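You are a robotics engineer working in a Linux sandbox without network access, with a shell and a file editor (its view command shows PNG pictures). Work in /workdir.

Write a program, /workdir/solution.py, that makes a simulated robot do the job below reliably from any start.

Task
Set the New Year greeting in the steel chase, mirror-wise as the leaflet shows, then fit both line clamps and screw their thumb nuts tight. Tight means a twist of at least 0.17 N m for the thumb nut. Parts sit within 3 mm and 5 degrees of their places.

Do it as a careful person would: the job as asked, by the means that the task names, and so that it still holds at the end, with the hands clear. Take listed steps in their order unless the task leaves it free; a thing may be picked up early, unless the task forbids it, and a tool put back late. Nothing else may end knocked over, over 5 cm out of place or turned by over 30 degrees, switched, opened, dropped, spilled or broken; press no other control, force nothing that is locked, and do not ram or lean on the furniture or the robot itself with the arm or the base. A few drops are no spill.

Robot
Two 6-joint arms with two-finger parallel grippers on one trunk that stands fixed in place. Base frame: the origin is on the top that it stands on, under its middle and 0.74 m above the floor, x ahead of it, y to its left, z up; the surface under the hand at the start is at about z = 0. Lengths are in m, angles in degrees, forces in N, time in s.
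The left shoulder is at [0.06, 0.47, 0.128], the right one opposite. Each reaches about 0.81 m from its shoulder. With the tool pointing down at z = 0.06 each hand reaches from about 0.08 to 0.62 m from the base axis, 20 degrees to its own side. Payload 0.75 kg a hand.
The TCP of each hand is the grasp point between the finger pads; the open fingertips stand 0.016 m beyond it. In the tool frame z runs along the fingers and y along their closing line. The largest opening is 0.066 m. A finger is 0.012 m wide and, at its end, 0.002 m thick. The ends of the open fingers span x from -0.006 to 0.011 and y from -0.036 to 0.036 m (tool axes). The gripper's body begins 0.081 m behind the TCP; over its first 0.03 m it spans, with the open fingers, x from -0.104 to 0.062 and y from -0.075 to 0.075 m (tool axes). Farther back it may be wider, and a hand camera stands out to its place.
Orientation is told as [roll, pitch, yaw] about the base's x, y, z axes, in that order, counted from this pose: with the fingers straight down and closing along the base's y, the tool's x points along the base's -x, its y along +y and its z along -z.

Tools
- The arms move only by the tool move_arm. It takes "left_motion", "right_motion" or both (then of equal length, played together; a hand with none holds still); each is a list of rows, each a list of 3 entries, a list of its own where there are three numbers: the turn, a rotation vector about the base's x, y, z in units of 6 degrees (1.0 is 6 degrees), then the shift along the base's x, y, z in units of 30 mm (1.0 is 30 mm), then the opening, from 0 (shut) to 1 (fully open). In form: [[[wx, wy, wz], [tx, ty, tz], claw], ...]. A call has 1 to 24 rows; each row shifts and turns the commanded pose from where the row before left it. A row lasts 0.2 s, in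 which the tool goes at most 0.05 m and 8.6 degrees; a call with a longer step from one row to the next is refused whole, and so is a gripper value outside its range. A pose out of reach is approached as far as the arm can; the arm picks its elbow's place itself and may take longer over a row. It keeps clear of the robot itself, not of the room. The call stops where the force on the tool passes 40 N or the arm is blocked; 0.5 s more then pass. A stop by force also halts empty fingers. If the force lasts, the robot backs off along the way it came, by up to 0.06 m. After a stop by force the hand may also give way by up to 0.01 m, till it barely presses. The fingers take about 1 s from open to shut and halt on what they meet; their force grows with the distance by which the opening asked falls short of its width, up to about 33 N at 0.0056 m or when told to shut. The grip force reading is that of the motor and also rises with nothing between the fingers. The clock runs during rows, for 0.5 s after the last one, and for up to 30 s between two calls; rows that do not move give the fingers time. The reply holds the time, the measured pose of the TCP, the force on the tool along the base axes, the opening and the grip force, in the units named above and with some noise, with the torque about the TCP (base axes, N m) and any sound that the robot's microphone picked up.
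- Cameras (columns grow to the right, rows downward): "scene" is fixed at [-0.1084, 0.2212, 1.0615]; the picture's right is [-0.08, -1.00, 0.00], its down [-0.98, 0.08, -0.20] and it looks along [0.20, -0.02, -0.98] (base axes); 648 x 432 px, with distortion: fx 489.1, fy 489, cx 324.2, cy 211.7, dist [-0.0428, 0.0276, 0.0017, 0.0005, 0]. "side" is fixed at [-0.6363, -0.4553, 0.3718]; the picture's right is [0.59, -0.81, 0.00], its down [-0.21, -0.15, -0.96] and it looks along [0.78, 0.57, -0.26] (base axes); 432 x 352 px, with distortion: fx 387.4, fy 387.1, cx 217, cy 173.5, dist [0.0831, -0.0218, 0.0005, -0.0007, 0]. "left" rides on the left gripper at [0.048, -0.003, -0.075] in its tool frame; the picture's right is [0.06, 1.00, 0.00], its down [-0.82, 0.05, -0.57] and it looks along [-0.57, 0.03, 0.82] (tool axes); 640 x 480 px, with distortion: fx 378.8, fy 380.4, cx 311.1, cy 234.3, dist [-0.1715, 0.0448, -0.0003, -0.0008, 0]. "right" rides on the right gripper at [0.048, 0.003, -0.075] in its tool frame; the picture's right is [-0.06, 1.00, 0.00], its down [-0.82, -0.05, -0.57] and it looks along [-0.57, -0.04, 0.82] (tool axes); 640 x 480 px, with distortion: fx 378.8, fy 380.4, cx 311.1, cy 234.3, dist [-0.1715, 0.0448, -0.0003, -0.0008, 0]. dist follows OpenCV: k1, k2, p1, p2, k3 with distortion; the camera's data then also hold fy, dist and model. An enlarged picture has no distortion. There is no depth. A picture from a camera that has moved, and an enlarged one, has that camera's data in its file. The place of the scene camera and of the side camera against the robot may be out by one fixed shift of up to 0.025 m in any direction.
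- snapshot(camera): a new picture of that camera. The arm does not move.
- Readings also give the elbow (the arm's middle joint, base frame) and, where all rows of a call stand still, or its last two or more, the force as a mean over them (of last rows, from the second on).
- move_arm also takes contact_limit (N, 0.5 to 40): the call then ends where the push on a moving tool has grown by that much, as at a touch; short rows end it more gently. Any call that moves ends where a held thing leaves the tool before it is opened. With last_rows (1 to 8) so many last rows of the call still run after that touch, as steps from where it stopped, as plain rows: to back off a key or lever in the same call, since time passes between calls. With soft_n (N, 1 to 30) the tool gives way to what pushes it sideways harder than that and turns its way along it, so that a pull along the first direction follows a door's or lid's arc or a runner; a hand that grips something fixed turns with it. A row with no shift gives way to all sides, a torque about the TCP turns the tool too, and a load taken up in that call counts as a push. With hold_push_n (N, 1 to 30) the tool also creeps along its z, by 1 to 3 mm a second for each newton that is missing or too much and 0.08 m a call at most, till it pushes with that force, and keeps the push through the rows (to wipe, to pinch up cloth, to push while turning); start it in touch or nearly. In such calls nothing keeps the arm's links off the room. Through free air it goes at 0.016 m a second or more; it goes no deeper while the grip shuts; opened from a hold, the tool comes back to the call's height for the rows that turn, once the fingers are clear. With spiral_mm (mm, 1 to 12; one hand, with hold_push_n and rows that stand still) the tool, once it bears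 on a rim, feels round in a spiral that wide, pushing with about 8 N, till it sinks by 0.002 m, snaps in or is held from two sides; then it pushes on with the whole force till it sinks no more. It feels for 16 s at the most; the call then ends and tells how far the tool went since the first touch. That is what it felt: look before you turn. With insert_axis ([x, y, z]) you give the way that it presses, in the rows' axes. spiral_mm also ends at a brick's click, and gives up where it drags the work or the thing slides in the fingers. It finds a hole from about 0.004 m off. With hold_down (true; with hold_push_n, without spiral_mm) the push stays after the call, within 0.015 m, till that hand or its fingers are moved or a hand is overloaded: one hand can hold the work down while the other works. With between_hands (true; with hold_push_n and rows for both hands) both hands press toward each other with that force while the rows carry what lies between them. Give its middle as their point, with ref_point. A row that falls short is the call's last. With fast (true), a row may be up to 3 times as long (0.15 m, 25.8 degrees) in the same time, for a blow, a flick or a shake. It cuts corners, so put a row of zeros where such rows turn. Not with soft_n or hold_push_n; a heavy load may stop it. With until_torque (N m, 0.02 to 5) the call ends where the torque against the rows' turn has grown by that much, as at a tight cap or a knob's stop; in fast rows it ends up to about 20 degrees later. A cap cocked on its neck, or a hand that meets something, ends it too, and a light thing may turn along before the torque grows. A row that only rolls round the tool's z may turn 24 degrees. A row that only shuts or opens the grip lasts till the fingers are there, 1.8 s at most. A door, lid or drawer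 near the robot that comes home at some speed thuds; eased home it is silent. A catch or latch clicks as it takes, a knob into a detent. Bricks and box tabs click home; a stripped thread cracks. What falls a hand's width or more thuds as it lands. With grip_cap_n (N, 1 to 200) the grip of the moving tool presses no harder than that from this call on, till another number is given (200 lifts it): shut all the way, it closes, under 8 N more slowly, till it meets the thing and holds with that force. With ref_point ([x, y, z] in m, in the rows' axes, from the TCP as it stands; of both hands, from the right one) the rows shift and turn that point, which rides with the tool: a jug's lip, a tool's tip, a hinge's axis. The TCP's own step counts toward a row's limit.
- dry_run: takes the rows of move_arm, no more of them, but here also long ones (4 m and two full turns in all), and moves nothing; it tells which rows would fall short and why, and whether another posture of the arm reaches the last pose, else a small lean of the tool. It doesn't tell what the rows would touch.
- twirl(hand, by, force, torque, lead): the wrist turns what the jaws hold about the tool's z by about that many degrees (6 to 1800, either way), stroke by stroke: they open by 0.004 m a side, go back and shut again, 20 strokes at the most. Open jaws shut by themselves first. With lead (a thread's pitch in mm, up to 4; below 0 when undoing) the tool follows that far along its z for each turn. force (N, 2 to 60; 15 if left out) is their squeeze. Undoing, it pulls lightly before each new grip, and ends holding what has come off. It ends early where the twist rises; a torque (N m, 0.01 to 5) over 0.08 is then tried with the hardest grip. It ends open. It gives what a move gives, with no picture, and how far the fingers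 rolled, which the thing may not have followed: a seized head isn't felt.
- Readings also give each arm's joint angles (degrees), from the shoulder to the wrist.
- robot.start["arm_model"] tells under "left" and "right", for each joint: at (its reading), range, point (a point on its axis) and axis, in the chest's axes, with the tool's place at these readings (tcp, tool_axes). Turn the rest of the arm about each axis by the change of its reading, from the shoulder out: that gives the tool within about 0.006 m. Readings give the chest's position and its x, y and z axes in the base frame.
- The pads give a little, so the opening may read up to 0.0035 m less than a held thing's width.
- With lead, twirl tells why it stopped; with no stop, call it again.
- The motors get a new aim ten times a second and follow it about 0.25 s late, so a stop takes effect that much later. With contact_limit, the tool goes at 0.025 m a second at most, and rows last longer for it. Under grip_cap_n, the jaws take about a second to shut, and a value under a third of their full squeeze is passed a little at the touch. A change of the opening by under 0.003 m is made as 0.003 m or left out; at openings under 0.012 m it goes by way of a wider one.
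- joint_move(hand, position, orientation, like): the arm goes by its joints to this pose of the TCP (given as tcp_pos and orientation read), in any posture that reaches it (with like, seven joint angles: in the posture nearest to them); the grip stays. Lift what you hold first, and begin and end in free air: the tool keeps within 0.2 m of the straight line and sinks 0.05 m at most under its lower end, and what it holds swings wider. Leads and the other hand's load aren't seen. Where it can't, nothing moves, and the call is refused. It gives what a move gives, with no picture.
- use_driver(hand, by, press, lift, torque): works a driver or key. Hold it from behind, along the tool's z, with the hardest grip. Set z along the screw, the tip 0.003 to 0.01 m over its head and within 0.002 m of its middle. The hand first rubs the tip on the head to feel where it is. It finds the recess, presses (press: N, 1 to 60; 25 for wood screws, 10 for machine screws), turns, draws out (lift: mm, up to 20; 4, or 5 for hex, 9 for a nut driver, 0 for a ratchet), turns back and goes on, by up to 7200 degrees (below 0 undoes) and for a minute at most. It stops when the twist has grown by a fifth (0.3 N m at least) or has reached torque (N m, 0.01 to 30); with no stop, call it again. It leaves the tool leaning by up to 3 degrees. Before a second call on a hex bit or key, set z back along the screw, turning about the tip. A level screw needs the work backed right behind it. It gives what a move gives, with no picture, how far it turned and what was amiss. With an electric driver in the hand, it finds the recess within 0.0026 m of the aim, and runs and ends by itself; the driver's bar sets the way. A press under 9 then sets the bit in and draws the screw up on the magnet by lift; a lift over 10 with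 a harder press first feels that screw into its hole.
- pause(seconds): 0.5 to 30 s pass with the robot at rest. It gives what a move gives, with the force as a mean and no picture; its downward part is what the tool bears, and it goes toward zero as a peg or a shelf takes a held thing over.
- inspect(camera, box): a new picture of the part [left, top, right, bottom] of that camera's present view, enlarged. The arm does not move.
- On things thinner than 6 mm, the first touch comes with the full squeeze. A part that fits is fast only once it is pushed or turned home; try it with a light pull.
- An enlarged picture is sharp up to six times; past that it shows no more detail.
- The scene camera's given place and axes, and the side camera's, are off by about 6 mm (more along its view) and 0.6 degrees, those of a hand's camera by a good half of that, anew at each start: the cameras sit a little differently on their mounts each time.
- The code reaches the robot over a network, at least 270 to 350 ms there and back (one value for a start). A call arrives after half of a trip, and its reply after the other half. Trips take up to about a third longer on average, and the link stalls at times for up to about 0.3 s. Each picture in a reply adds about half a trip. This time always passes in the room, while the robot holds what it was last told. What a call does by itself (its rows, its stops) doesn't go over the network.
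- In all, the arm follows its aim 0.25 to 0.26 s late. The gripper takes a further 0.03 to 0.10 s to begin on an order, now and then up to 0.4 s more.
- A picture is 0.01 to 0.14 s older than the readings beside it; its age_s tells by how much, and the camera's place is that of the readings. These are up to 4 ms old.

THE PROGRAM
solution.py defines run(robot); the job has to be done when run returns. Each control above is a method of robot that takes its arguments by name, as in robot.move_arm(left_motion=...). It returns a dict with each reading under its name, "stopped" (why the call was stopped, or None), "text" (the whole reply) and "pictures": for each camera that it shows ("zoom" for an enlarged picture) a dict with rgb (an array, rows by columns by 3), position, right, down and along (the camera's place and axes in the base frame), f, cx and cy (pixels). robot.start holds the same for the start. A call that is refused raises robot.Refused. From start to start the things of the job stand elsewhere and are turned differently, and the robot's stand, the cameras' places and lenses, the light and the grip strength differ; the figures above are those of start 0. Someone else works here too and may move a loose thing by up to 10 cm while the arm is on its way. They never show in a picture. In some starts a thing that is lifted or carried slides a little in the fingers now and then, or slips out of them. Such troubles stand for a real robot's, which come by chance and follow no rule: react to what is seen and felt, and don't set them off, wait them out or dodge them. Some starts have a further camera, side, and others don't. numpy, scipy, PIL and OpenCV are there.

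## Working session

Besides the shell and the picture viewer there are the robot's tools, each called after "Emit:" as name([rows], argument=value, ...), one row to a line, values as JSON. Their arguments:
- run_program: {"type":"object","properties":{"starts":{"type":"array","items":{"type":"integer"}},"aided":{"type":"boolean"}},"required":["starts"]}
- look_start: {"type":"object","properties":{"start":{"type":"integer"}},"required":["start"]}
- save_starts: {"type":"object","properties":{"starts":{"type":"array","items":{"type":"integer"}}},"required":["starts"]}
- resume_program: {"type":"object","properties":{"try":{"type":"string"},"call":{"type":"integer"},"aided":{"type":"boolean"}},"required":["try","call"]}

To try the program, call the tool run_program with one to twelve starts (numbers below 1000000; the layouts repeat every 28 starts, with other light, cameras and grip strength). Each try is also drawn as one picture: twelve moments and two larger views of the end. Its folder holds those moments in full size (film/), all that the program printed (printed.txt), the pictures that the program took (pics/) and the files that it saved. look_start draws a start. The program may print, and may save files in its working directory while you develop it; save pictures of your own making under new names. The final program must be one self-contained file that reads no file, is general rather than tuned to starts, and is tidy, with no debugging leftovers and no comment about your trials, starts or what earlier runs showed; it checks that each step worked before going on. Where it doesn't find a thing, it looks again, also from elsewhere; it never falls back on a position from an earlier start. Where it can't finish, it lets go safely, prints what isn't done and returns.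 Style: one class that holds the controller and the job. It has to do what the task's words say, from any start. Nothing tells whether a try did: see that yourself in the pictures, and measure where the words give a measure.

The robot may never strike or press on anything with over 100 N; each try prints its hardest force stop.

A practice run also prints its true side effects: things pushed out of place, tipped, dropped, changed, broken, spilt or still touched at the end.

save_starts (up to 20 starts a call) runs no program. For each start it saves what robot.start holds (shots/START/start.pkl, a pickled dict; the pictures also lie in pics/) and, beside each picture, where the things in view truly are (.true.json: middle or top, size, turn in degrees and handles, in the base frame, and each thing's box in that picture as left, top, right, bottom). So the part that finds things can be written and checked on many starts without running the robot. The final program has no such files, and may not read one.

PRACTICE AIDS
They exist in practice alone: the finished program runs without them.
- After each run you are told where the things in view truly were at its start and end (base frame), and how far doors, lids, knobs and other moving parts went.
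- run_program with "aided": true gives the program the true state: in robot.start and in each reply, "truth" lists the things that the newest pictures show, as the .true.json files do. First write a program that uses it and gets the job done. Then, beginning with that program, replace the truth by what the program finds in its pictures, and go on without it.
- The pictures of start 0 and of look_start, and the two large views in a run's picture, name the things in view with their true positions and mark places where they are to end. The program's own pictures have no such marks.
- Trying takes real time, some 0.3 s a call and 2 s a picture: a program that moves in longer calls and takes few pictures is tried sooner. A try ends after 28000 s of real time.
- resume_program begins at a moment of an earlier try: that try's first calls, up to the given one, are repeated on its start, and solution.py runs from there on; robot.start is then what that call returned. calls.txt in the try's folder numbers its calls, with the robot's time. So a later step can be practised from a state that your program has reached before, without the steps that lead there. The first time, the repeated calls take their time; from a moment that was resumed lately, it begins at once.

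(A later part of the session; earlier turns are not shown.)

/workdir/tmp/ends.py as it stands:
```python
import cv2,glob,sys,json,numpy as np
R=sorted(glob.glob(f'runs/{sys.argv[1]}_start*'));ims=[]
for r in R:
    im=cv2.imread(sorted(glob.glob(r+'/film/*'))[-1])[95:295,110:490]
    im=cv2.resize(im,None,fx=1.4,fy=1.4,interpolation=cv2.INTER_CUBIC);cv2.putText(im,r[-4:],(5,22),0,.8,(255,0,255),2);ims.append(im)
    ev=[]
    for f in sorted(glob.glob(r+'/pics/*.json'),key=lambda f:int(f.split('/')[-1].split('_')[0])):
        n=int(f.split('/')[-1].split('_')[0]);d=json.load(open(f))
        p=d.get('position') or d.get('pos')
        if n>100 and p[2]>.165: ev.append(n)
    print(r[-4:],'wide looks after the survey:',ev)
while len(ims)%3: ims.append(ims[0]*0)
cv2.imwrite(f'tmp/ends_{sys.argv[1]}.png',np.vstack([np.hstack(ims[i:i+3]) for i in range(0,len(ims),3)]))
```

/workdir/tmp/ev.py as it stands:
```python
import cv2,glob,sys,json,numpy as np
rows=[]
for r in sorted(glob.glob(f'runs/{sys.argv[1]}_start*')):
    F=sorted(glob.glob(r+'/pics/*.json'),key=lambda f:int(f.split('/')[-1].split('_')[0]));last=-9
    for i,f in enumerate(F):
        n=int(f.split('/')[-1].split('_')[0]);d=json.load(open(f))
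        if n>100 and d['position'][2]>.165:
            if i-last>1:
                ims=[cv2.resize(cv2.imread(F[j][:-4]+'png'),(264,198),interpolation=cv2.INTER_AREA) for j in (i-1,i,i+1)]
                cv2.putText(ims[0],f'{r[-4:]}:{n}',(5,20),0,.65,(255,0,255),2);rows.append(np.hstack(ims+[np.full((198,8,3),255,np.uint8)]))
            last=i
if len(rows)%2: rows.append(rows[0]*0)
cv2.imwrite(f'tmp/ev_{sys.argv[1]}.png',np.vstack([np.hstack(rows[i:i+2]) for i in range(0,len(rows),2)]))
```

View /workdir/tmp/ev_051.png

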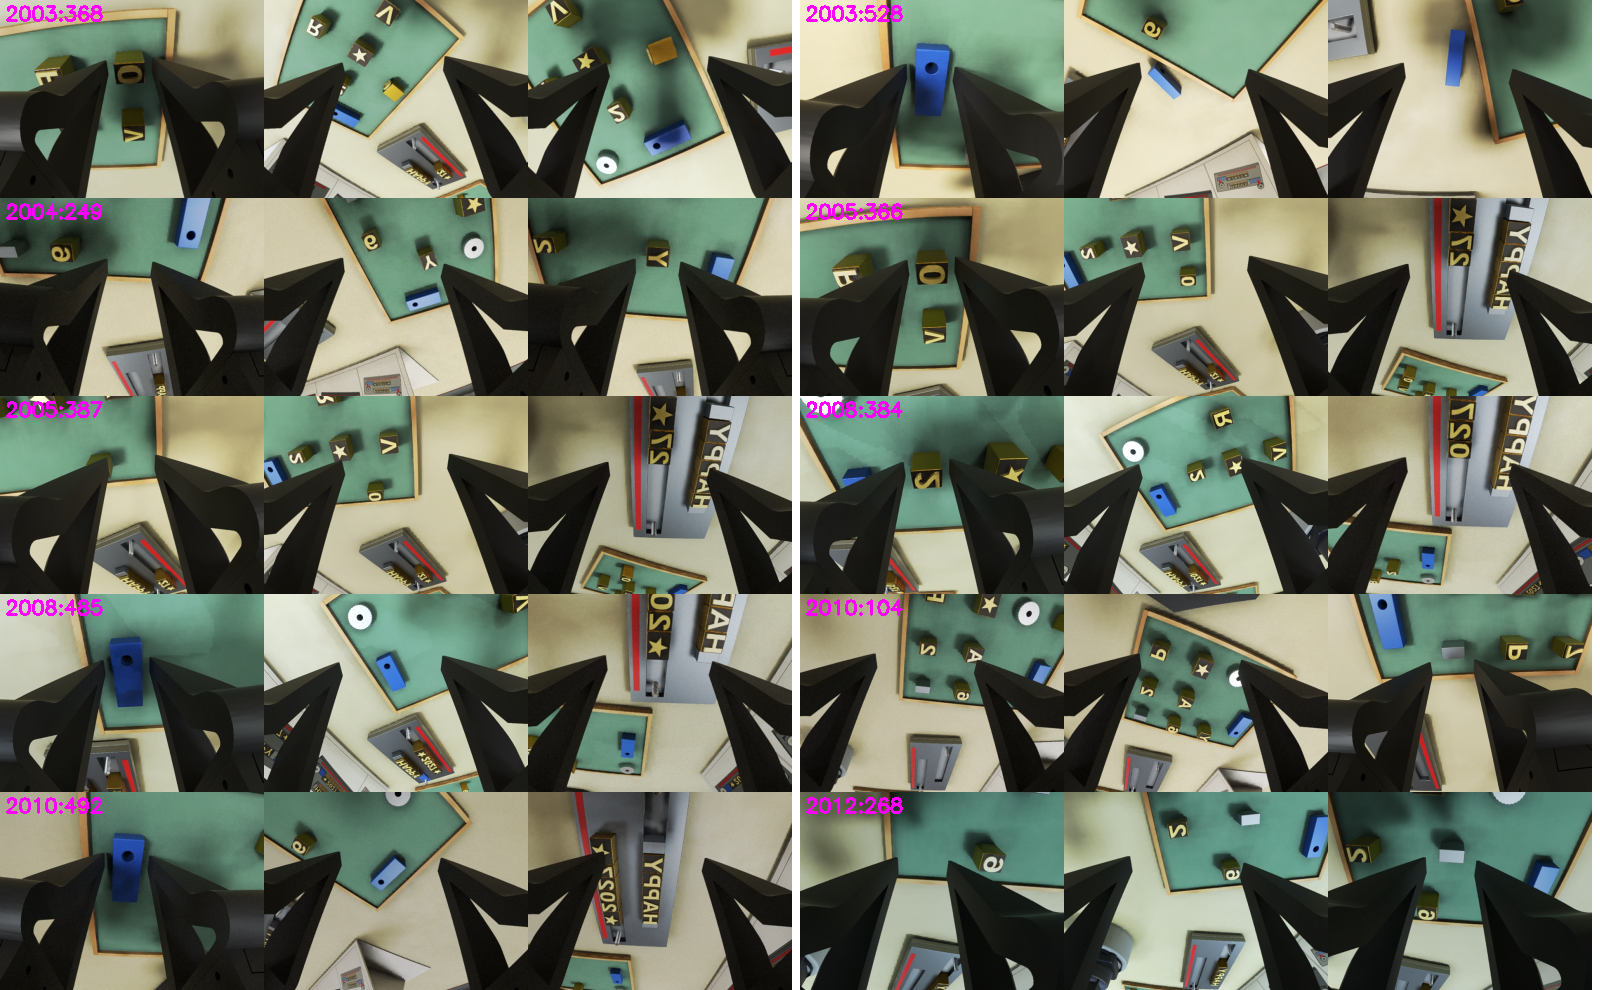

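Emit:
run_program(starts=[2013,2014,2015,2016,2018,2020,2022,2023,2025,2026,2027,2028])

```text
start 2013: the program ran to its end; ended at 1072 s after 818 calls; force stops 0; side effects: none; picture: runs/052_start2013/film.png
truly, at the start (base frame, m): steel type chase middle [0.16, -0.021, 0.015], turned -114.0 degrees; blank spacer middle [0.196, -0.196, 0.017], turned -91.0 degrees; letter h type middle [0.213, 0.285, 0.019], turned -102.0 degrees; letter a type middle [0.105, 0.255, 0.019], turned -102.0 degrees; letter p type middle [0.146, -0.195, 0.019], turned -91.0 degrees; letter p type middle [0.067, 0.316, 0.019], turned -102.0 degrees; letter y type middle [0.143, 0.193, 0.019], turned -102.0 degrees; blank spacer middle [0.045, 0.214, 0.017], turned -102.0 degrees; line clamp middle [0.198, 0.211, 0.013], turned -102.0 degrees; star type middle [0.145, -0.247, 0.019], turned -91.0 degrees; figure two type middle [0.195, -0.248, 0.019], turned -91.0 degrees; figure nought type middle [0.094, -0.298, 0.019], turned -91.0 degrees; figure two type middle [0.056, 0.265, 0.019], turned -102.0 degrees; figure seven type middle [0.096, -0.194, 0.019], turned -91.0 degrees; star type middle [0.115, 0.305, 0.019], turned -102.0 degrees; line clamp middle [0.245, -0.224, 0.013], turned -91.0 degrees
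truly, at the end (base frame, m): steel type chase middle [0.16, -0.022, 0.015], turned -114.0 degrees; blank spacer middle [0.161, -0.072, 0.018], turned -114.0 degrees; letter h type middle [0.166, -0.06, 0.02], turned -114.0 degrees; letter a type middle [0.173, -0.044, 0.02], turned -113.0 degrees; letter p type middle [0.179, -0.029, 0.02], turned -113.0 degrees; letter p type middle [0.185, -0.016, 0.02], turned -113.0 degrees; letter y type middle [0.192, -0.001, 0.02], turned -114.0 degrees; blank spacer middle [0.197, 0.011, 0.018], turned -114.0 degrees; line clamp middle [0.208, 0.038, 0.014], turned 66.0 degrees; star type middle [0.157, 0.023, 0.02], turned -113.0 degrees; figure two type middle [0.143, -0.006, 0.02], turned -114.0 degrees; figure nought type middle [0.138, -0.018, 0.02], turned -114.0 degrees; figure two type middle [0.132, -0.031, 0.02], turned -114.0 degrees; figure seven type middle [0.149, 0.007, 0.02], turned -113.0 degrees; star type middle [0.126, -0.048, 0.02], turned -114.0 degrees; line clamp middle [0.111, -0.08, 0.014], turned -114.0 degrees
The greeting is set, both clamps are fitted and both nuts are tight.

start 2014: the program ran to its end; ended at 1066 s after 816 calls; force stops 0; side effects: none; picture: runs/052_start2014/film.png
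truly, at the start (base frame, m): steel type chase middle [0.367, 0.065, 0.015], turned 95.0 degrees; blank spacer middle [0.312, 0.313, 0.017], turned 75.0 degrees; letter h type middle [0.389, -0.266, 0.019], turned 112.0 degrees; letter a type middle [0.463, -0.181, 0.019], turned 112.0 degrees; letter p type middle [0.36, 0.3, 0.019], turned 75.0 degrees; letter p type middle [0.528, -0.21, 0.019], turned 112.0 degrees; letter y type middle [0.397, -0.151, 0.019], turned 112.0 degrees; blank spacer middle [0.49, -0.114, 0.017], turned 112.0 degrees; line clamp middle [0.361, -0.196, 0.013], turned 112.0 degrees; star type middle [0.374, 0.35, 0.019], turned 75.0 degrees; figure two type middle [0.325, 0.363, 0.019], turned 75.0 degrees; figure nought type middle [0.435, 0.388, 0.019], turned 75.0 degrees; figure two type middle [0.509, -0.162, 0.019], turned 112.0 degrees; figure seven type middle [0.409, 0.287, 0.019], turned 75.0 degrees; star type middle [0.482, -0.229, 0.019], turned 112.0 degrees; line clamp middle [0.271, 0.352, 0.013], turned 75.0 degrees
truly, at the end (base frame, m): steel type chase middle [0.367, 0.065, 0.015], turned 95.0 degrees; blank spacer middle [0.342, 0.109, 0.018], turned 95.0 degrees; letter h type middle [0.343, 0.096, 0.02], turned 95.0 degrees; letter a type middle [0.345, 0.079, 0.02], turned 95.0 degrees; letter p type middle [0.346, 0.063, 0.02], turned 95.0 degrees; letter p type middle [0.348, 0.048, 0.02], turned 95.0 degrees; letter y type middle [0.349, 0.033, 0.02], turned 95.0 degrees; blank spacer middle [0.35, 0.02, 0.018], turned 95.0 degrees; line clamp middle [0.353, -0.01, 0.014], turned -85.0 degrees; star type middle [0.392, 0.028, 0.02], turned 95.0 degrees; figure two type middle [0.389, 0.059, 0.02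], turned 95.0 degrees; figure nought type middle [0.388, 0.073, 0.02], turned 95.0 degrees; figure two type middle [0.386, 0.087, 0.02], turned 95.0 degrees; figure seven type middle [0.39, 0.046, 0.02], turned 95.0 degrees; star type middle [0.384, 0.105, 0.02], turned 95.0 degrees; line clamp middle [0.382, 0.14, 0.014], turned 95.0 degrees
The greeting is set, both clamps are fitted and both nuts are tight.

start 2015: the program ran to its end; ended at 1081 s after 823 calls; force stops 0; side effects: none; picture: runs/052_start2015/film.png
truly, at the start (base frame, m): steel type chase middle [0.215, -0.01, 0.015], turned -122.0 degrees; blank spacer middle [0.201, -0.195, 0.017], turned -82.0 degrees; letter h type middle [0.288, 0.26, 0.019], turned -108.0 degrees; letter a type middle [0.177, 0.242, 0.019], turned -108.0 degrees; letter p type middle [0.151, -0.202, 0.019], turned -82.0 degrees; letter p type middle [0.145, 0.307, 0.019], turned -108.0 degrees; letter y type middle [0.208, 0.177, 0.019], turned -108.0 degrees; blank spacer middle [0.113, 0.208, 0.017], turned -108.0 degrees; line clamp middle [0.265, 0.189, 0.013], turned -108.0 degrees; star type middle [0.158, -0.253, 0.019], turned -82.0 degrees; figure two type middle [0.208, -0.247, 0.019], turned -82.0 degrees; figure nought type middle [0.116, -0.312, 0.019], turned -82.0 degrees; figure two type middle [0.129, 0.257, 0.019], turned -108.0 degrees; figure seven type middle [0.102, -0.209, 0.019], turned -82.0 degrees; star type middle [0.193, 0.291, 0.019], turned -108.0 degrees; line clamp middle [0.254, -0.216, 0.013], turned -82.0 degrees
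truly, at the end (base frame, m): steel type chase middle [0.215, -0.01, 0.015], turned -122.0 degrees; blank spacer middle [0.208, -0.06, 0.018], turned -122.0 degrees; letter h type middle [0.216, -0.049, 0.02], turned -122.0 degrees; letter a type middle [0.225, -0.034, 0.02], turned -122.0 degrees; letter p type middle [0.233, -0.02, 0.02], turned -122.0 degrees; letter p type middle [0.241, -0.008, 0.02], turned -122.0 degrees; letter y type middle [0.249, 0.005, 0.02], turned -122.0 degrees; blank spacer middle [0.257, 0.016, 0.018], turned -122.0 degrees; line clamp middle [0.272, 0.042, 0.014], turned 58.0 degrees; star type middle [0.177, -0.031, 0.02], turned -122.0 degrees; figure two type middle [0.202, 0.009, 0.02], turned -122.0 degrees; figure nought type middle [0.195, -0.004, 0.02], turned -122.0 degrees; figure two type middle [0.187, -0.015, 0.02], turned -122.0 degrees; figure seven type middle [0.209, 0.02, 0.02], turned -122.0 degrees; star type middle [0.219, 0.035, 0.02], turned -122.0 degrees; line clamp middle [0.159, -0.06, 0.014], turned -122.0 degrees
The greeting is set, both clamps are fitted and both nuts are tight.

start 2016: the program ran to its end; ended at 1132 s after 819 calls; force stops 0; side effects: none; picture: runs/052_start2016/film.png
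truly, at the start (base frame, m): steel type chase middle [0.193, 0.018, 0.015], turned -101.0 degrees; blank spacer middle [0.129, -0.194, 0.017], turned -100.0 degrees; letter h type middle [0.18, 0.332, 0.019], turned -84.0 degrees; letter a type middle [0.086, 0.27, 0.019], turned -84.0 degrees; letter p type middle [0.08, -0.186, 0.019], turned -100.0 degrees; letter p type middle [0.031, 0.317, 0.019], turned -84.0 degrees; letter y type middle [0.141, 0.223, 0.019], turned -84.0 degrees; blank spacer middle [0.041, 0.213, 0.017], turned -84.0 degrees; line clamp middle [0.188, 0.258, 0.013], turned -84.0 degrees; star type middle [0.071, -0.237, 0.019], turned -100.0 degrees; figure two type middle [0.12, -0.246, 0.019], turned -100.0 degrees; figure nought type middle [0.013, -0.28, 0.019], turned -100.0 degrees; figure two type middle [0.036, 0.265, 0.019], turned -84.0 degrees; figure seven type middle [0.031, -0.177, 0.019], turned -100.0 degrees; star type middle [0.08, 0.322, 0.019], turned -84.0 degrees; line clamp middle [0.174, -0.23, 0.013], turned -100.0 degrees
truly, at the end (base frame, m): steel type chase middle [0.193, 0.018, 0.015], turned -101.0 degrees; blank spacer middle [0.204, -0.031, 0.018], turned -101.0 degrees; letter h type middle [0.207, -0.018, 0.02], turned -102.0 degrees; letter a type middle [0.211, -0.001, 0.02], turned -102.0 degrees; letter p type middle [0.214, 0.015, 0.02], turned -102.0 degrees; letter p type middle [0.216, 0.029, 0.02], turned -102.0 degrees; letter y type middle [0.22, 0.044, 0.02], turned -101.0 degrees; blank spacer middle [0.222, 0.057, 0.018], turned -101.0 degrees; line clamp middle [0.228, 0.087, 0.014], turned 79.0 degrees; star type middle [0.165, -0.016, 0.02], turned -101.0 degrees; figure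 two type middle [0.168, 0.003, 0.02], turned -101.0 degrees; figure nought type middle [0.171, 0.017, 0.02], turned -101.0 degrees; figure two type middle [0.174, 0.031, 0.02], turned -101.0 degrees; figure seven type middle [0.177, 0.044, 0.02], turned -101.0 degrees; star type middle [0.18, 0.061, 0.02], turned -101.0 degrees; line clamp middle [0.158, -0.049, 0.014], turned -102.0 degrees
The greeting is set, both clamps are fitted and both nuts are tight.

start 2018: the program ran to its end; ended at 1135 s after 856 calls; force stops 0; side effects: none; picture: runs/052_start2018/film.png
truly, at the start (base frame, m): steel type chase middle [0.212, -0.006, 0.015], turned -107.0 degrees; blank spacer middle [0.217, -0.206, 0.017], turned -97.0 degrees; letter h type middle [0.165, 0.337, 0.019], turned -60.0 degrees; letter a type middle [0.104, 0.242, 0.019], turned -60.0 degrees; letter p type middle [0.167, -0.2, 0.019], turned -97.0 degrees; letter p type middle [0.035, 0.262, 0.019], turned -60.0 degrees; letter y type middle [0.174, 0.222, 0.019], turned -60.0 degrees; blank spacer middle [0.087, 0.172, 0.017], turned -60.0 degrees; line clamp middle [0.202, 0.273, 0.013], turned -60.0 degrees; star type middle [0.161, -0.251, 0.019], turned -97.0 degrees; figure two type middle [0.21, -0.258, 0.019], turned -97.0 degrees; figure nought type middle [0.104, -0.296, 0.019], turned -97.0 degrees; figure two type middle [0.061, 0.217, 0.019], turned -60.0 degrees; figure seven type middle [0.118, -0.193, 0.019], turned -97.0 degrees; star type middle [0.078, 0.287, 0.019], turned -60.0 degrees; line clamp middle [0.263, -0.24, 0.013], turned -97.0 degrees
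truly, at the end (base frame, m): steel type chase middle [0.211, -0.009, 0.015], turned -107.0 degrees; blank spacer middle [0.218, -0.059, 0.018], turned -107.0 degrees; letter h type middle [0.222, -0.046, 0.02], turned -107.0 degrees; letter a type middle [0.227, -0.029, 0.02], turned -107.0 degrees; letter p type middle [0.236, 0.0, 0.02], turned -107.0 degrees; letter p type middle [0.232, -0.014, 0.02], turned -107.0 degrees; letter y type middle [0.24, 0.015, 0.02], turned -108.0 degrees; blank spacer middle [0.244, 0.028, 0.018], turned -106.0 degrees; line clamp middle [0.253, 0.056, 0.014], turned 73.0 degrees; star type middle [0.18, -0.04, 0.02], turned -107.0 degrees; figure two type middle [0.194, 0.006, 0.02], turned -107.0 degrees; figure nought type middle [0.189, -0.008, 0.02], turned -107.0 degrees; figure two type middle [0.185, -0.022, 0.02], turned -106.0 degrees; figure seven type middle [0.197, 0.018, 0.02], turned -107.0 degrees; star type middle [0.203, 0.036, 0.02], turned -107.0 degrees; line clamp middle [0.17, -0.073, 0.014], turned -106.0 degrees
The greeting is set, both clamps are fitted and both nuts are tight.

start 2020: the program ran to its end; ended at 1101 s after 832 calls; force stops 0; side effects: none; picture: runs/052_start2020/film.png
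truly, at the start (base frame, m): steel type chase middle [0.237, 0.042, 0.015], turned -57.0 degrees; blank spacer middle [0.253, -0.158, 0.017], turned -65.0 degrees; letter h type middle [0.297, 0.351, 0.019], turned -78.0 degrees; letter a type middle [0.211, 0.279, 0.019], turned -78.0 degrees; letter p type middle [0.208, -0.179, 0.019], turned -65.0 degrees; letter p type middle [0.151, 0.319, 0.019], turned -78.0 degrees; letter y type middle [0.271, 0.239, 0.019], turned -78.0 degrees; blank spacer middle [0.173, 0.217, 0.017], turned -78.0 degrees; line clamp middle [0.313, 0.278, 0.013], turned -78.0 degrees; star type middle [0.23, -0.226, 0.019], turned -65.0 degrees; figure two type middle [0.275, -0.205, 0.019], turned -65.0 degrees; figure nought type middle [0.207, -0.294, 0.019], turned -65.0 degrees; figure two type middle [0.162, 0.268, 0.019], turned -78.0 degrees; figure seven type middle [0.163, -0.2, 0.019], turned -65.0 degrees; star type middle [0.199, 0.329, 0.019], turned -78.0 degrees; line clamp middle [0.31, -0.162, 0.013], turned -65.0 degrees
truly, at the end (base frame, m): steel type chase middle [0.237, 0.042, 0.015], turned -57.0 degrees; blank spacer middle [0.23, 0.09, 0.018], turned -57.0 degrees; letter h type middle [0.272, 0.027, 0.02], turned -57.0 degrees; letter a type middle [0.263, 0.041, 0.02], turned -57.0 degrees; letter p type middle [0.246, 0.066, 0.02], turned -57.0 degrees; letter p type middle [0.254, 0.054, 0.02], turned -57.0 degrees; letter y type middle [0.238, 0.079, 0.02], turned -57.0 degrees; blank spacer middle [0.28, 0.015, 0.018], turned -57.0 degrees; line clamp middle [0.215, 0.115, 0.014], turned 123.0 degrees; star type middle [0.241, -0.001, 0.02], turned -57.0 degrees; figure two type middle [0.231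, 0.014, 0.02], turned -57.0 degrees; figure nought type middle [0.223, 0.026, 0.02], turned -55.0 degrees; figure two type middle [0.215, 0.038, 0.02], turned -56.0 degrees; figure seven type middle [0.208, 0.049, 0.02], turned -56.0 degrees; star type middle [0.198, 0.064, 0.02], turned -57.0 degrees; line clamp middle [0.26, -0.03, 0.014], turned -56.0 degrees
The greeting is set, both clamps are fitted and both nuts are tight.

start 2022: the program ran to its end; ended at 1061 s after 821 calls; force stops 0; side effects: none; picture: runs/052_start2022/film.png
truly, at the start (base frame, m): steel type chase middle [0.189, 0.041, 0.015], turned -99.0 degrees; blank spacer middle [0.072, -0.143, 0.017], turned -92.0 degrees; letter h type middle [0.215, 0.316, 0.019], turned -89.0 degrees; letter a type middle [0.116, 0.263, 0.019], turned -89.0 degrees; letter p type middle [0.022, -0.142, 0.019], turned -92.0 degrees; letter p type middle [0.065, 0.314, 0.019], turned -89.0 degrees; letter y type middle [0.167, 0.212, 0.019], turned -89.0 degrees; blank spacer middle [0.067, 0.21, 0.017], turned -89.0 degrees; line clamp middle [0.217, 0.242, 0.013], turned -89.0 degrees; star type middle [0.021, -0.194, 0.019], turned -92.0 degrees; figure two type middle [0.071, -0.195, 0.019], turned -92.0 degrees; figure nought type middle [-0.031, -0.244, 0.019], turned -92.0 degrees; figure two type middle [0.066, 0.262, 0.019], turned -89.0 degrees; figure seven type middle [-0.028, -0.14, 0.019], turned -92.0 degrees; star type middle [0.115, 0.315, 0.019], turned -89.0 degrees; line clamp middle [0.121, -0.172, 0.013], turned -92.0 degrees
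truly, at the end (base frame, m): steel type chase middle [0.189, 0.042, 0.015], turned -99.0 degrees; blank spacer middle [0.216, 0.082, 0.018], turned -99.0 degrees; letter h type middle [0.205, 0.006, 0.02], turned -98.0 degrees; letter a type middle [0.207, 0.023, 0.02], turned -98.0 degrees; letter p type middle [0.21, 0.039, 0.02], turned -99.0 degrees; letter p type middle [0.212, 0.053, 0.02], turned -99.0 degrees; letter y type middle [0.214, 0.069, 0.02], turned -99.0 degrees; blank spacer middle [0.202, -0.007, 0.018], turned -98.0 degrees; line clamp middle [0.22, 0.111, 0.014], turned 81.0 degrees; star type middle [0.162, 0.006, 0.02], turned -98.0 degrees; figure two type middle [0.165, 0.024, 0.02], turned -98.0 degrees; figure nought type middle [0.167, 0.039, 0.02], turned -99.0 degrees; figure two type middle [0.169, 0.053, 0.02], turned -100.0 degrees; figure seven type middle [0.171, 0.066, 0.02], turned -99.0 degrees; star type middle [0.174, 0.084, 0.02], turned -98.0 degrees; line clamp middle [0.157, -0.028, 0.014], turned -99.0 degrees
The greeting is set, both clamps are fitted and both nuts are tight.

start 2023: the program ran to its end; ended at 1037 s after 816 calls; force stops 0; side effects: none; picture: runs/052_start2023/film.png
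truly, at the start (base frame, m): steel type chase middle [0.185, 0.007, 0.015], turned -86.0 degrees; blank spacer middle [0.092, -0.155, 0.017], turned -88.0 degrees; letter h type middle [0.235, 0.335, 0.019], turned -73.0 degrees; letter a type middle [0.154, 0.256, 0.019], turned -73.0 degrees; letter p type middle [0.042, -0.156, 0.019], turned -88.0 degrees; letter p type middle [0.091, 0.292, 0.019], turned -73.0 degrees; letter y type middle [0.217, 0.221, 0.019], turned -73.0 degrees; blank spacer middle [0.121, 0.192, 0.017], turned -73.0 degrees; line clamp middle [0.256, 0.263, 0.013], turned -73.0 degrees; star type middle [0.043, -0.208, 0.019], turned -88.0 degrees; figure two type middle [0.093, -0.207, 0.019], turned -88.0 degrees; figure nought type middle [-0.005, -0.261, 0.019], turned -88.0 degrees; figure two type middle [0.106, 0.242, 0.019], turned -73.0 degrees; figure seven type middle [-0.008, -0.158, 0.019], turned -88.0 degrees; star type middle [0.139, 0.306, 0.019], turned -73.0 degrees; line clamp middle [0.142, -0.181, 0.013], turned -88.0 degrees
truly, at the end (base frame, m): steel type chase middle [0.185, 0.007, 0.015], turned -86.0 degrees; blank spacer middle [0.209, -0.037, 0.018], turned -86.0 degrees; letter h type middle [0.209, -0.024, 0.02], turned -86.0 degrees; letter a type middle [0.207, -0.007, 0.02], turned -86.0 degrees; letter p type middle [0.206, 0.009, 0.02], turned -86.0 degrees; letter p type middle [0.205, 0.024, 0.02], turned -86.0 degrees; letter y type middle [0.204, 0.039, 0.02], turned -85.0 degrees; blank spacer middle [0.203, 0.052, 0.018], turned -85.0 degrees; line clamp middle [0.201, 0.082, 0.014], turned 94.0 degrees; star type middle [0.167, -0.032, 0.02], turned -86.0 degrees; figure two type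 middle [0.163, 0.014, 0.02], turned -86.0 degrees; figure nought type middle [0.164, 0.0, 0.02], turned -86.0 degrees; figure two type middle [0.166, -0.014, 0.02], turned -86.0 degrees; figure seven type middle [0.162, 0.027, 0.02], turned -86.0 degrees; star type middle [0.161, 0.045, 0.02], turned -86.0 degrees; line clamp middle [0.17, -0.068, 0.014], turned -85.0 degrees
The greeting is set, both clamps are fitted and both nuts are tight.

start 2025: the program ran to its end; ended at 1169 s after 892 calls; force stops 0; side effects: none; picture: runs/052_start2025/film.png
truly, at the start (base frame, m): steel type chase middle [0.159, 0.067, 0.015], turned -124.0 degrees; blank spacer middle [0.247, -0.156, 0.017], turned -95.0 degrees; letter h type middle [0.327, 0.371, 0.019], turned -90.0 degrees; letter a type middle [0.226, 0.319, 0.019], turned -90.0 degrees; letter p type middle [0.197, -0.151, 0.019], turned -95.0 degrees; letter p type middle [0.177, 0.371, 0.019], turned -90.0 degrees; letter y type middle [0.276, 0.267, 0.019], turned -90.0 degrees; blank spacer middle [0.176, 0.267, 0.017], turned -90.0 degrees; line clamp middle [0.326, 0.296, 0.013], turned -90.0 degrees; star type middle [0.193, -0.203, 0.019], turned -95.0 degrees; figure two type middle [0.243, -0.207, 0.019], turned -95.0 degrees; figure nought type middle [0.138, -0.25, 0.019], turned -95.0 degrees; figure two type middle [0.176, 0.319, 0.019], turned -90.0 degrees; figure seven type middle [0.148, -0.147, 0.019], turned -95.0 degrees; star type middle [0.227, 0.371, 0.019], turned -90.0 degrees; line clamp middle [0.295, -0.188, 0.013], turned -95.0 degrees
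truly, at the end (base frame, m): steel type chase middle [0.159, 0.068, 0.015], turned -124.0 degrees; blank spacer middle [0.2, 0.092, 0.018], turned -124.0 degrees; letter h type middle [0.158, 0.029, 0.02], turned -124.0 degrees; letter a type middle [0.168, 0.043, 0.02], turned -124.0 degrees; letter p type middle [0.176, 0.057, 0.02], turned -124.0 degrees; letter p type middle [0.184, 0.069, 0.02], turned -124.0 degrees; letter y type middle [0.193, 0.081, 0.02], turned -124.0 degrees; blank spacer middle [0.151, 0.017, 0.018], turned -124.0 degrees; line clamp middle [0.217, 0.117, 0.014], turned 56.0 degrees; star type middle [0.12, 0.047, 0.02], turned -124.0 degrees; figure two type middle [0.13, 0.062, 0.02], turned -124.0 degrees; figure nought type middle [0.138, 0.074, 0.02], turned -124.0 degrees; figure two type middle [0.146, 0.086, 0.02], turned -124.0 degrees; figure seven type middle [0.153, 0.098, 0.02], turned -124.0 degrees; star type middle [0.163, 0.112, 0.02], turned -124.0 degrees; line clamp middle [0.101, 0.018, 0.014], turned -124.0 degrees
The greeting is set, both clamps are fitted and both nuts are tight.

start 2026: the program ran to its end; ended at 1111 s after 821 calls; force stops 0; side effects: none; picture: runs/052_start2026/film.png
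truly, at the start (base frame, m): steel type chase middle [0.129, 0.009, 0.015], turned -80.0 degrees; blank spacer middle [0.2, -0.188, 0.017], turned -103.0 degrees; letter h type middle [0.185, 0.326, 0.019], turned -90.0 degrees; letter a type middle [0.085, 0.274, 0.019], turned -90.0 degrees; letter p type middle [0.151, -0.177, 0.019], turned -103.0 degrees; letter p type middle [0.035, 0.326, 0.019], turned -90.0 degrees; letter y type middle [0.135, 0.222, 0.019], turned -90.0 degrees; blank spacer middle [0.035, 0.222, 0.017], turned -90.0 degrees; line clamp middle [0.185, 0.251, 0.013], turned -90.0 degrees; star type middle [0.139, -0.227, 0.019], turned -103.0 degrees; figure two type middle [0.188, -0.239, 0.019], turned -103.0 degrees; figure nought type middle [0.078, -0.267, 0.019], turned -103.0 degrees; figure two type middle [0.035, 0.274, 0.019], turned -90.0 degrees; figure seven type middle [0.102, -0.165, 0.019], turned -103.0 degrees; star type middle [0.085, 0.326, 0.019], turned -90.0 degrees; line clamp middle [0.242, -0.227, 0.013], turned -103.0 degrees
truly, at the end (base frame, m): steel type chase middle [0.129, 0.009, 0.015], turned -80.0 degrees; blank spacer middle [0.158, -0.033, 0.018], turned -80.0 degrees; letter h type middle [0.155, -0.019, 0.02], turned -80.0 degrees; letter a type middle [0.153, -0.002, 0.02], turned -80.0 degrees; letter p type middle [0.15, 0.013, 0.02], turned -80.0 degrees; letter p type middle [0.147, 0.028, 0.02], turned -80.0 degrees; letter y type middle [0.145, 0.043, 0.02], turned -80.0 degrees; blank spacer middle [0.142, 0.056, 0.018], turned -81.0 degrees; line clamp middle [0.138, 0.085, 0.014], turned 99.0 degrees; star type middle [0.102, 0.045, 0.02], turned -80.0 degrees; figure two type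 middle [0.107, 0.014, 0.02], turned -80.0 degrees; figure nought type middle [0.11, 0.001, 0.02], turned -80.0 degrees; figure two type middle [0.112, -0.013, 0.02], turned -80.0 degrees; figure seven type middle [0.105, 0.027, 0.02], turned -80.0 degrees; star type middle [0.115, -0.031, 0.02], turned -80.0 degrees; line clamp middle [0.121, -0.067, 0.014], turned -80.0 degrees
The greeting is set, both clamps are fitted and both nuts are tight.

start 2027: the program ran to its end; ended at 1109 s after 837 calls; force stops 0; side effects: none; picture: runs/052_start2027/film.png
truly, at the start (base frame, m): steel type chase middle [0.189, 0.022, 0.015], turned -102.0 degrees; blank spacer middle [0.206, -0.163, 0.017], turned -90.0 degrees; letter h type middle [0.225, 0.324, 0.019], turned -80.0 degrees; letter a type middle [0.135, 0.255, 0.019], turned -80.0 degrees; letter p type middle [0.156, -0.163, 0.019], turned -90.0 degrees; letter p type middle [0.077, 0.297, 0.019], turned -80.0 degrees; letter y type middle [0.194, 0.212, 0.019], turned -80.0 degrees; blank spacer middle [0.095, 0.195, 0.017], turned -80.0 degrees; line clamp middle [0.238, 0.25, 0.013], turned -80.0 degrees; star type middle [0.156, -0.215, 0.019], turned -90.0 degrees; figure two type middle [0.206, -0.215, 0.019], turned -90.0 degrees; figure nought type middle [0.105, -0.267, 0.019], turned -90.0 degrees; figure two type middle [0.086, 0.246, 0.019], turned -80.0 degrees; figure seven type middle [0.106, -0.163, 0.019], turned -90.0 degrees; star type middle [0.126, 0.306, 0.019], turned -80.0 degrees; line clamp middle [0.256, -0.191, 0.013], turned -90.0 degrees
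truly, at the end (base frame, m): steel type chase middle [0.188, 0.023, 0.015], turned -101.0 degrees; blank spacer middle [0.199, -0.027, 0.018], turned -101.0 degrees; letter h type middle [0.202, -0.013, 0.02], turned -101.0 degrees; letter a type middle [0.206, 0.004, 0.02], turned -101.0 degrees; letter p type middle [0.209, 0.019, 0.02], turned -101.0 degrees; letter p type middle [0.212, 0.033, 0.02], turned -101.0 degrees; letter y type middle [0.215, 0.049, 0.02], turned -101.0 degrees; blank spacer middle [0.217, 0.062, 0.018], turned -101.0 degrees; line clamp middle [0.223, 0.091, 0.014], turned 79.0 degrees; star type middle [0.16, -0.01, 0.02], turned -101.0 degrees; figure two type middle [0.164, 0.008, 0.02], turned -101.0 degrees; figure nought type middle [0.166, 0.021, 0.02], turned -101.0 degrees; figure two type middle [0.169, 0.035, 0.02], turned -101.0 degrees; figure seven type middle [0.172, 0.048, 0.02], turned -101.0 degrees; star type middle [0.175, 0.066, 0.02], turned -101.0 degrees; line clamp middle [0.153, -0.046, 0.014], turned -102.0 degrees
The greeting is set, both clamps are fitted and both nuts are tight.

start 2028: the program ran to its end; ended at 1117 s after 819 calls; force stops 0; side effects: none; picture: runs/052_start2028/film.png
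truly, at the start (base frame, m): steel type chase middle [0.179, 0.03, 0.015], turned -70.0 degrees; blank spacer middle [0.161, -0.166, 0.017], turned -63.0 degrees; letter h type middle [0.192, 0.346, 0.019], turned -75.0 degrees; letter a type middle [0.11, 0.269, 0.019], turned -75.0 degrees; letter p type middle [0.116, -0.188, 0.019], turned -63.0 degrees; letter p type middle [0.048, 0.306, 0.019], turned -75.0 degrees; letter y type middle [0.172, 0.232, 0.019], turned -75.0 degrees; blank spacer middle [0.075, 0.206, 0.017], turned -75.0 degrees; line clamp middle [0.212, 0.274, 0.013], turned -75.0 degrees; star type middle [0.139, -0.235, 0.019], turned -63.0 degrees; figure two type middle [0.184, -0.212, 0.019], turned -63.0 degrees; figure nought type middle [0.118, -0.303, 0.019], turned -63.0 degrees; figure two type middle [0.062, 0.256, 0.019], turned -75.0 degrees; figure seven type middle [0.071, -0.211, 0.019], turned -63.0 degrees; star type middle [0.096, 0.319, 0.019], turned -75.0 degrees; line clamp middle [0.218, -0.168, 0.013], turned -63.0 degrees
truly, at the end (base frame, m): steel type chase middle [0.179, 0.03, 0.015], turned -70.0 degrees; blank spacer middle [0.183, 0.079, 0.018], turned -69.0 degrees; letter h type middle [0.209, 0.007, 0.02], turned -70.0 degrees; letter a type middle [0.203, 0.023, 0.02], turned -70.0 degrees; letter p type middle [0.193, 0.052, 0.02], turned -70.0 degrees; letter p type middle [0.198, 0.038, 0.02], turned -70.0 degrees; letter y type middle [0.188, 0.066, 0.02], turned -70.0 degrees; blank spacer middle [0.214, -0.006, 0.018], turned -70.0 degrees; line clamp middle [0.173, 0.107, 0.014], turned 110.0 degrees; star type middle [0.145, 0.06, 0.02], turned -70.0 degrees; figure two type middle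 [0.156, 0.031, 0.02], turned -70.0 degrees; figure nought type middle [0.161, 0.018, 0.02], turned -70.0 degrees; figure two type middle [0.166, 0.005, 0.02], turned -70.0 degrees; figure seven type middle [0.151, 0.044, 0.02], turned -70.0 degrees; star type middle [0.172, -0.012, 0.02], turned -70.0 degrees; line clamp middle [0.184, -0.045, 0.014], turned -70.0 degrees
The greeting is set, both clamps are fitted and both nuts are tight.
```

```bash
cd /workdir && python tmp/ends.py 052 && python tmp/ev.py 052 && md5sum solution.py tmp/final_v13.py runs/052_start2028/solution.py
```

```text
2013 wide looks after the survey: []
2014 wide looks after the survey: []
2015 wide looks after the survey: []
2016 wide looks after the survey: []
2018 wide looks after the survey: []
2020 wide looks after the survey: [269]
2022 wide looks after the survey: []
2023 wide looks after the survey: []
2025 wide looks after the survey: []
2026 wide looks after the survey: []
2027 wide looks after the survey: [570]
2028 wide looks after the survey: [460]
6876c854babaefc9bda1ae4f1baeb89d  solution.py
6876c854babaefc9bda1ae4f1baeb89d  tmp/final_v13.py
6876c854babaefc9bda1ae4f1baeb89d  runs/052_start2028/solution.py
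```

View /workdir/tmp/ends_052.png

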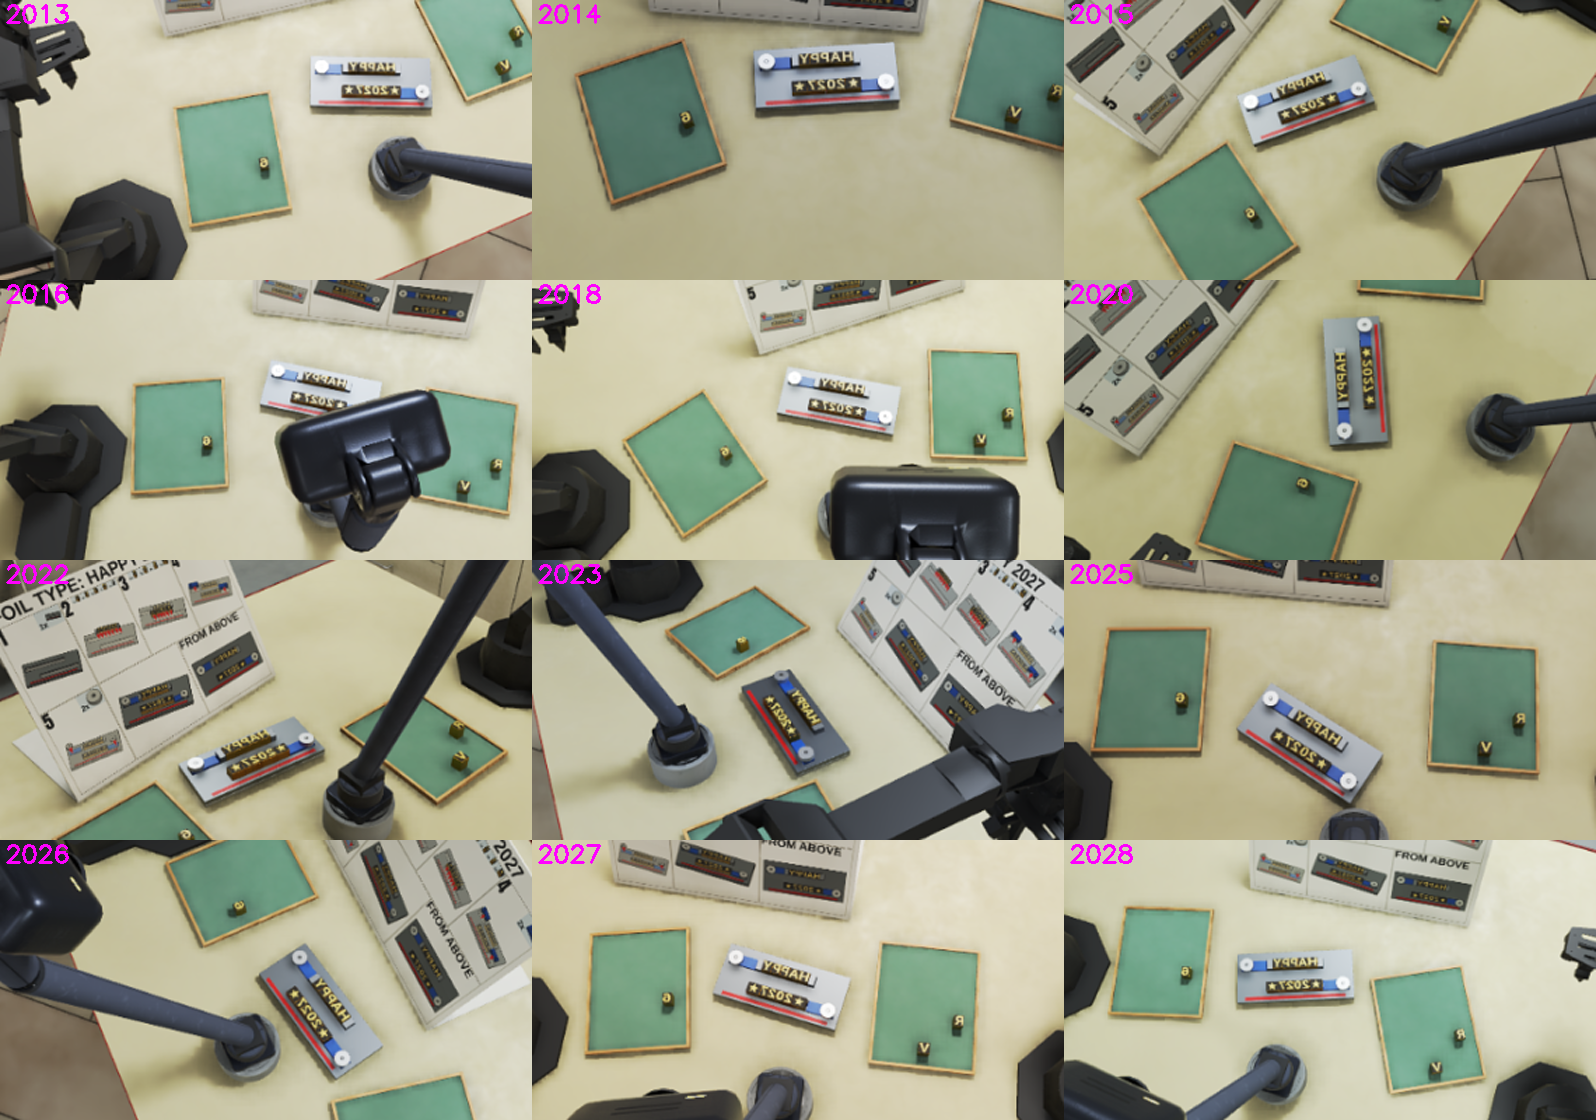

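View /workdir/tmp/ev_052.png

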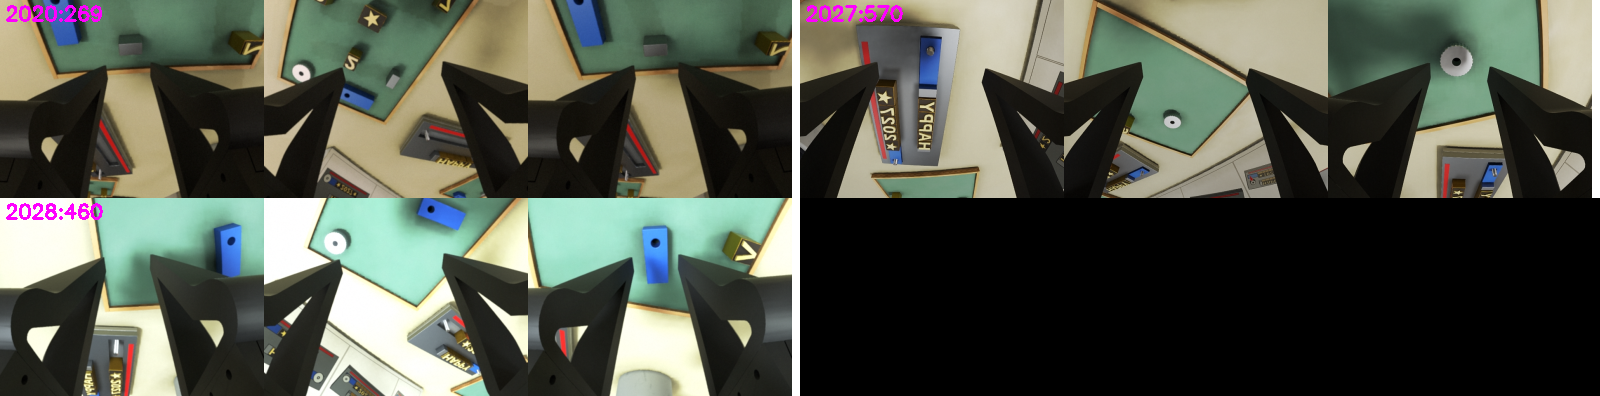

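```bash
cd /workdir && python - <<'E'
import cv2,glob,numpy as np
num=lambda f:int(f.split('/')[-1].split('_')[0])
P=lambda r:sorted(glob.glob(f'runs/052_start{r}/pics/*.png'),key=num)
fs=[P(2016)[-1]]+[f for f in P(2027) if num(f)<570][-3:-1]
ims=[]
for f in fs:
    im=cv2.resize(cv2.imread(f),(400,300),interpolation=cv2.INTER_AREA);cv2.putText(im,f[14:18]+':'+str(num(f)),(5,20),0,.7,(255,0,255),2);ims.append(im)
cv2.imwrite('tmp/last_check.png',np.hstack(ims))
E
```

```text
(no output)
```

View /workdir/tmp/last_check.png

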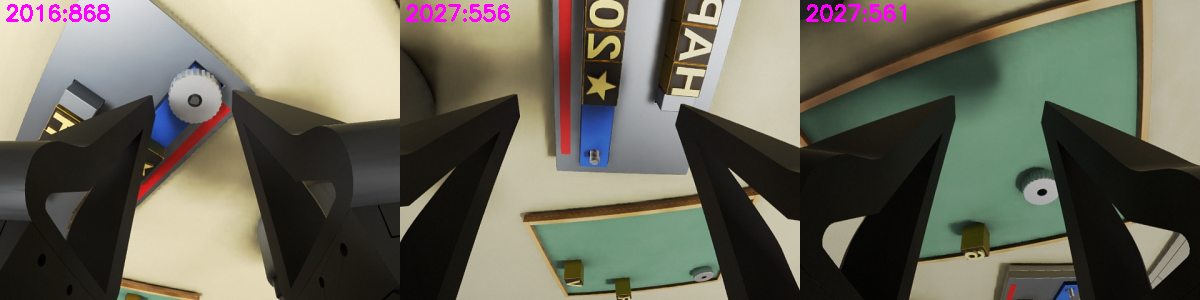

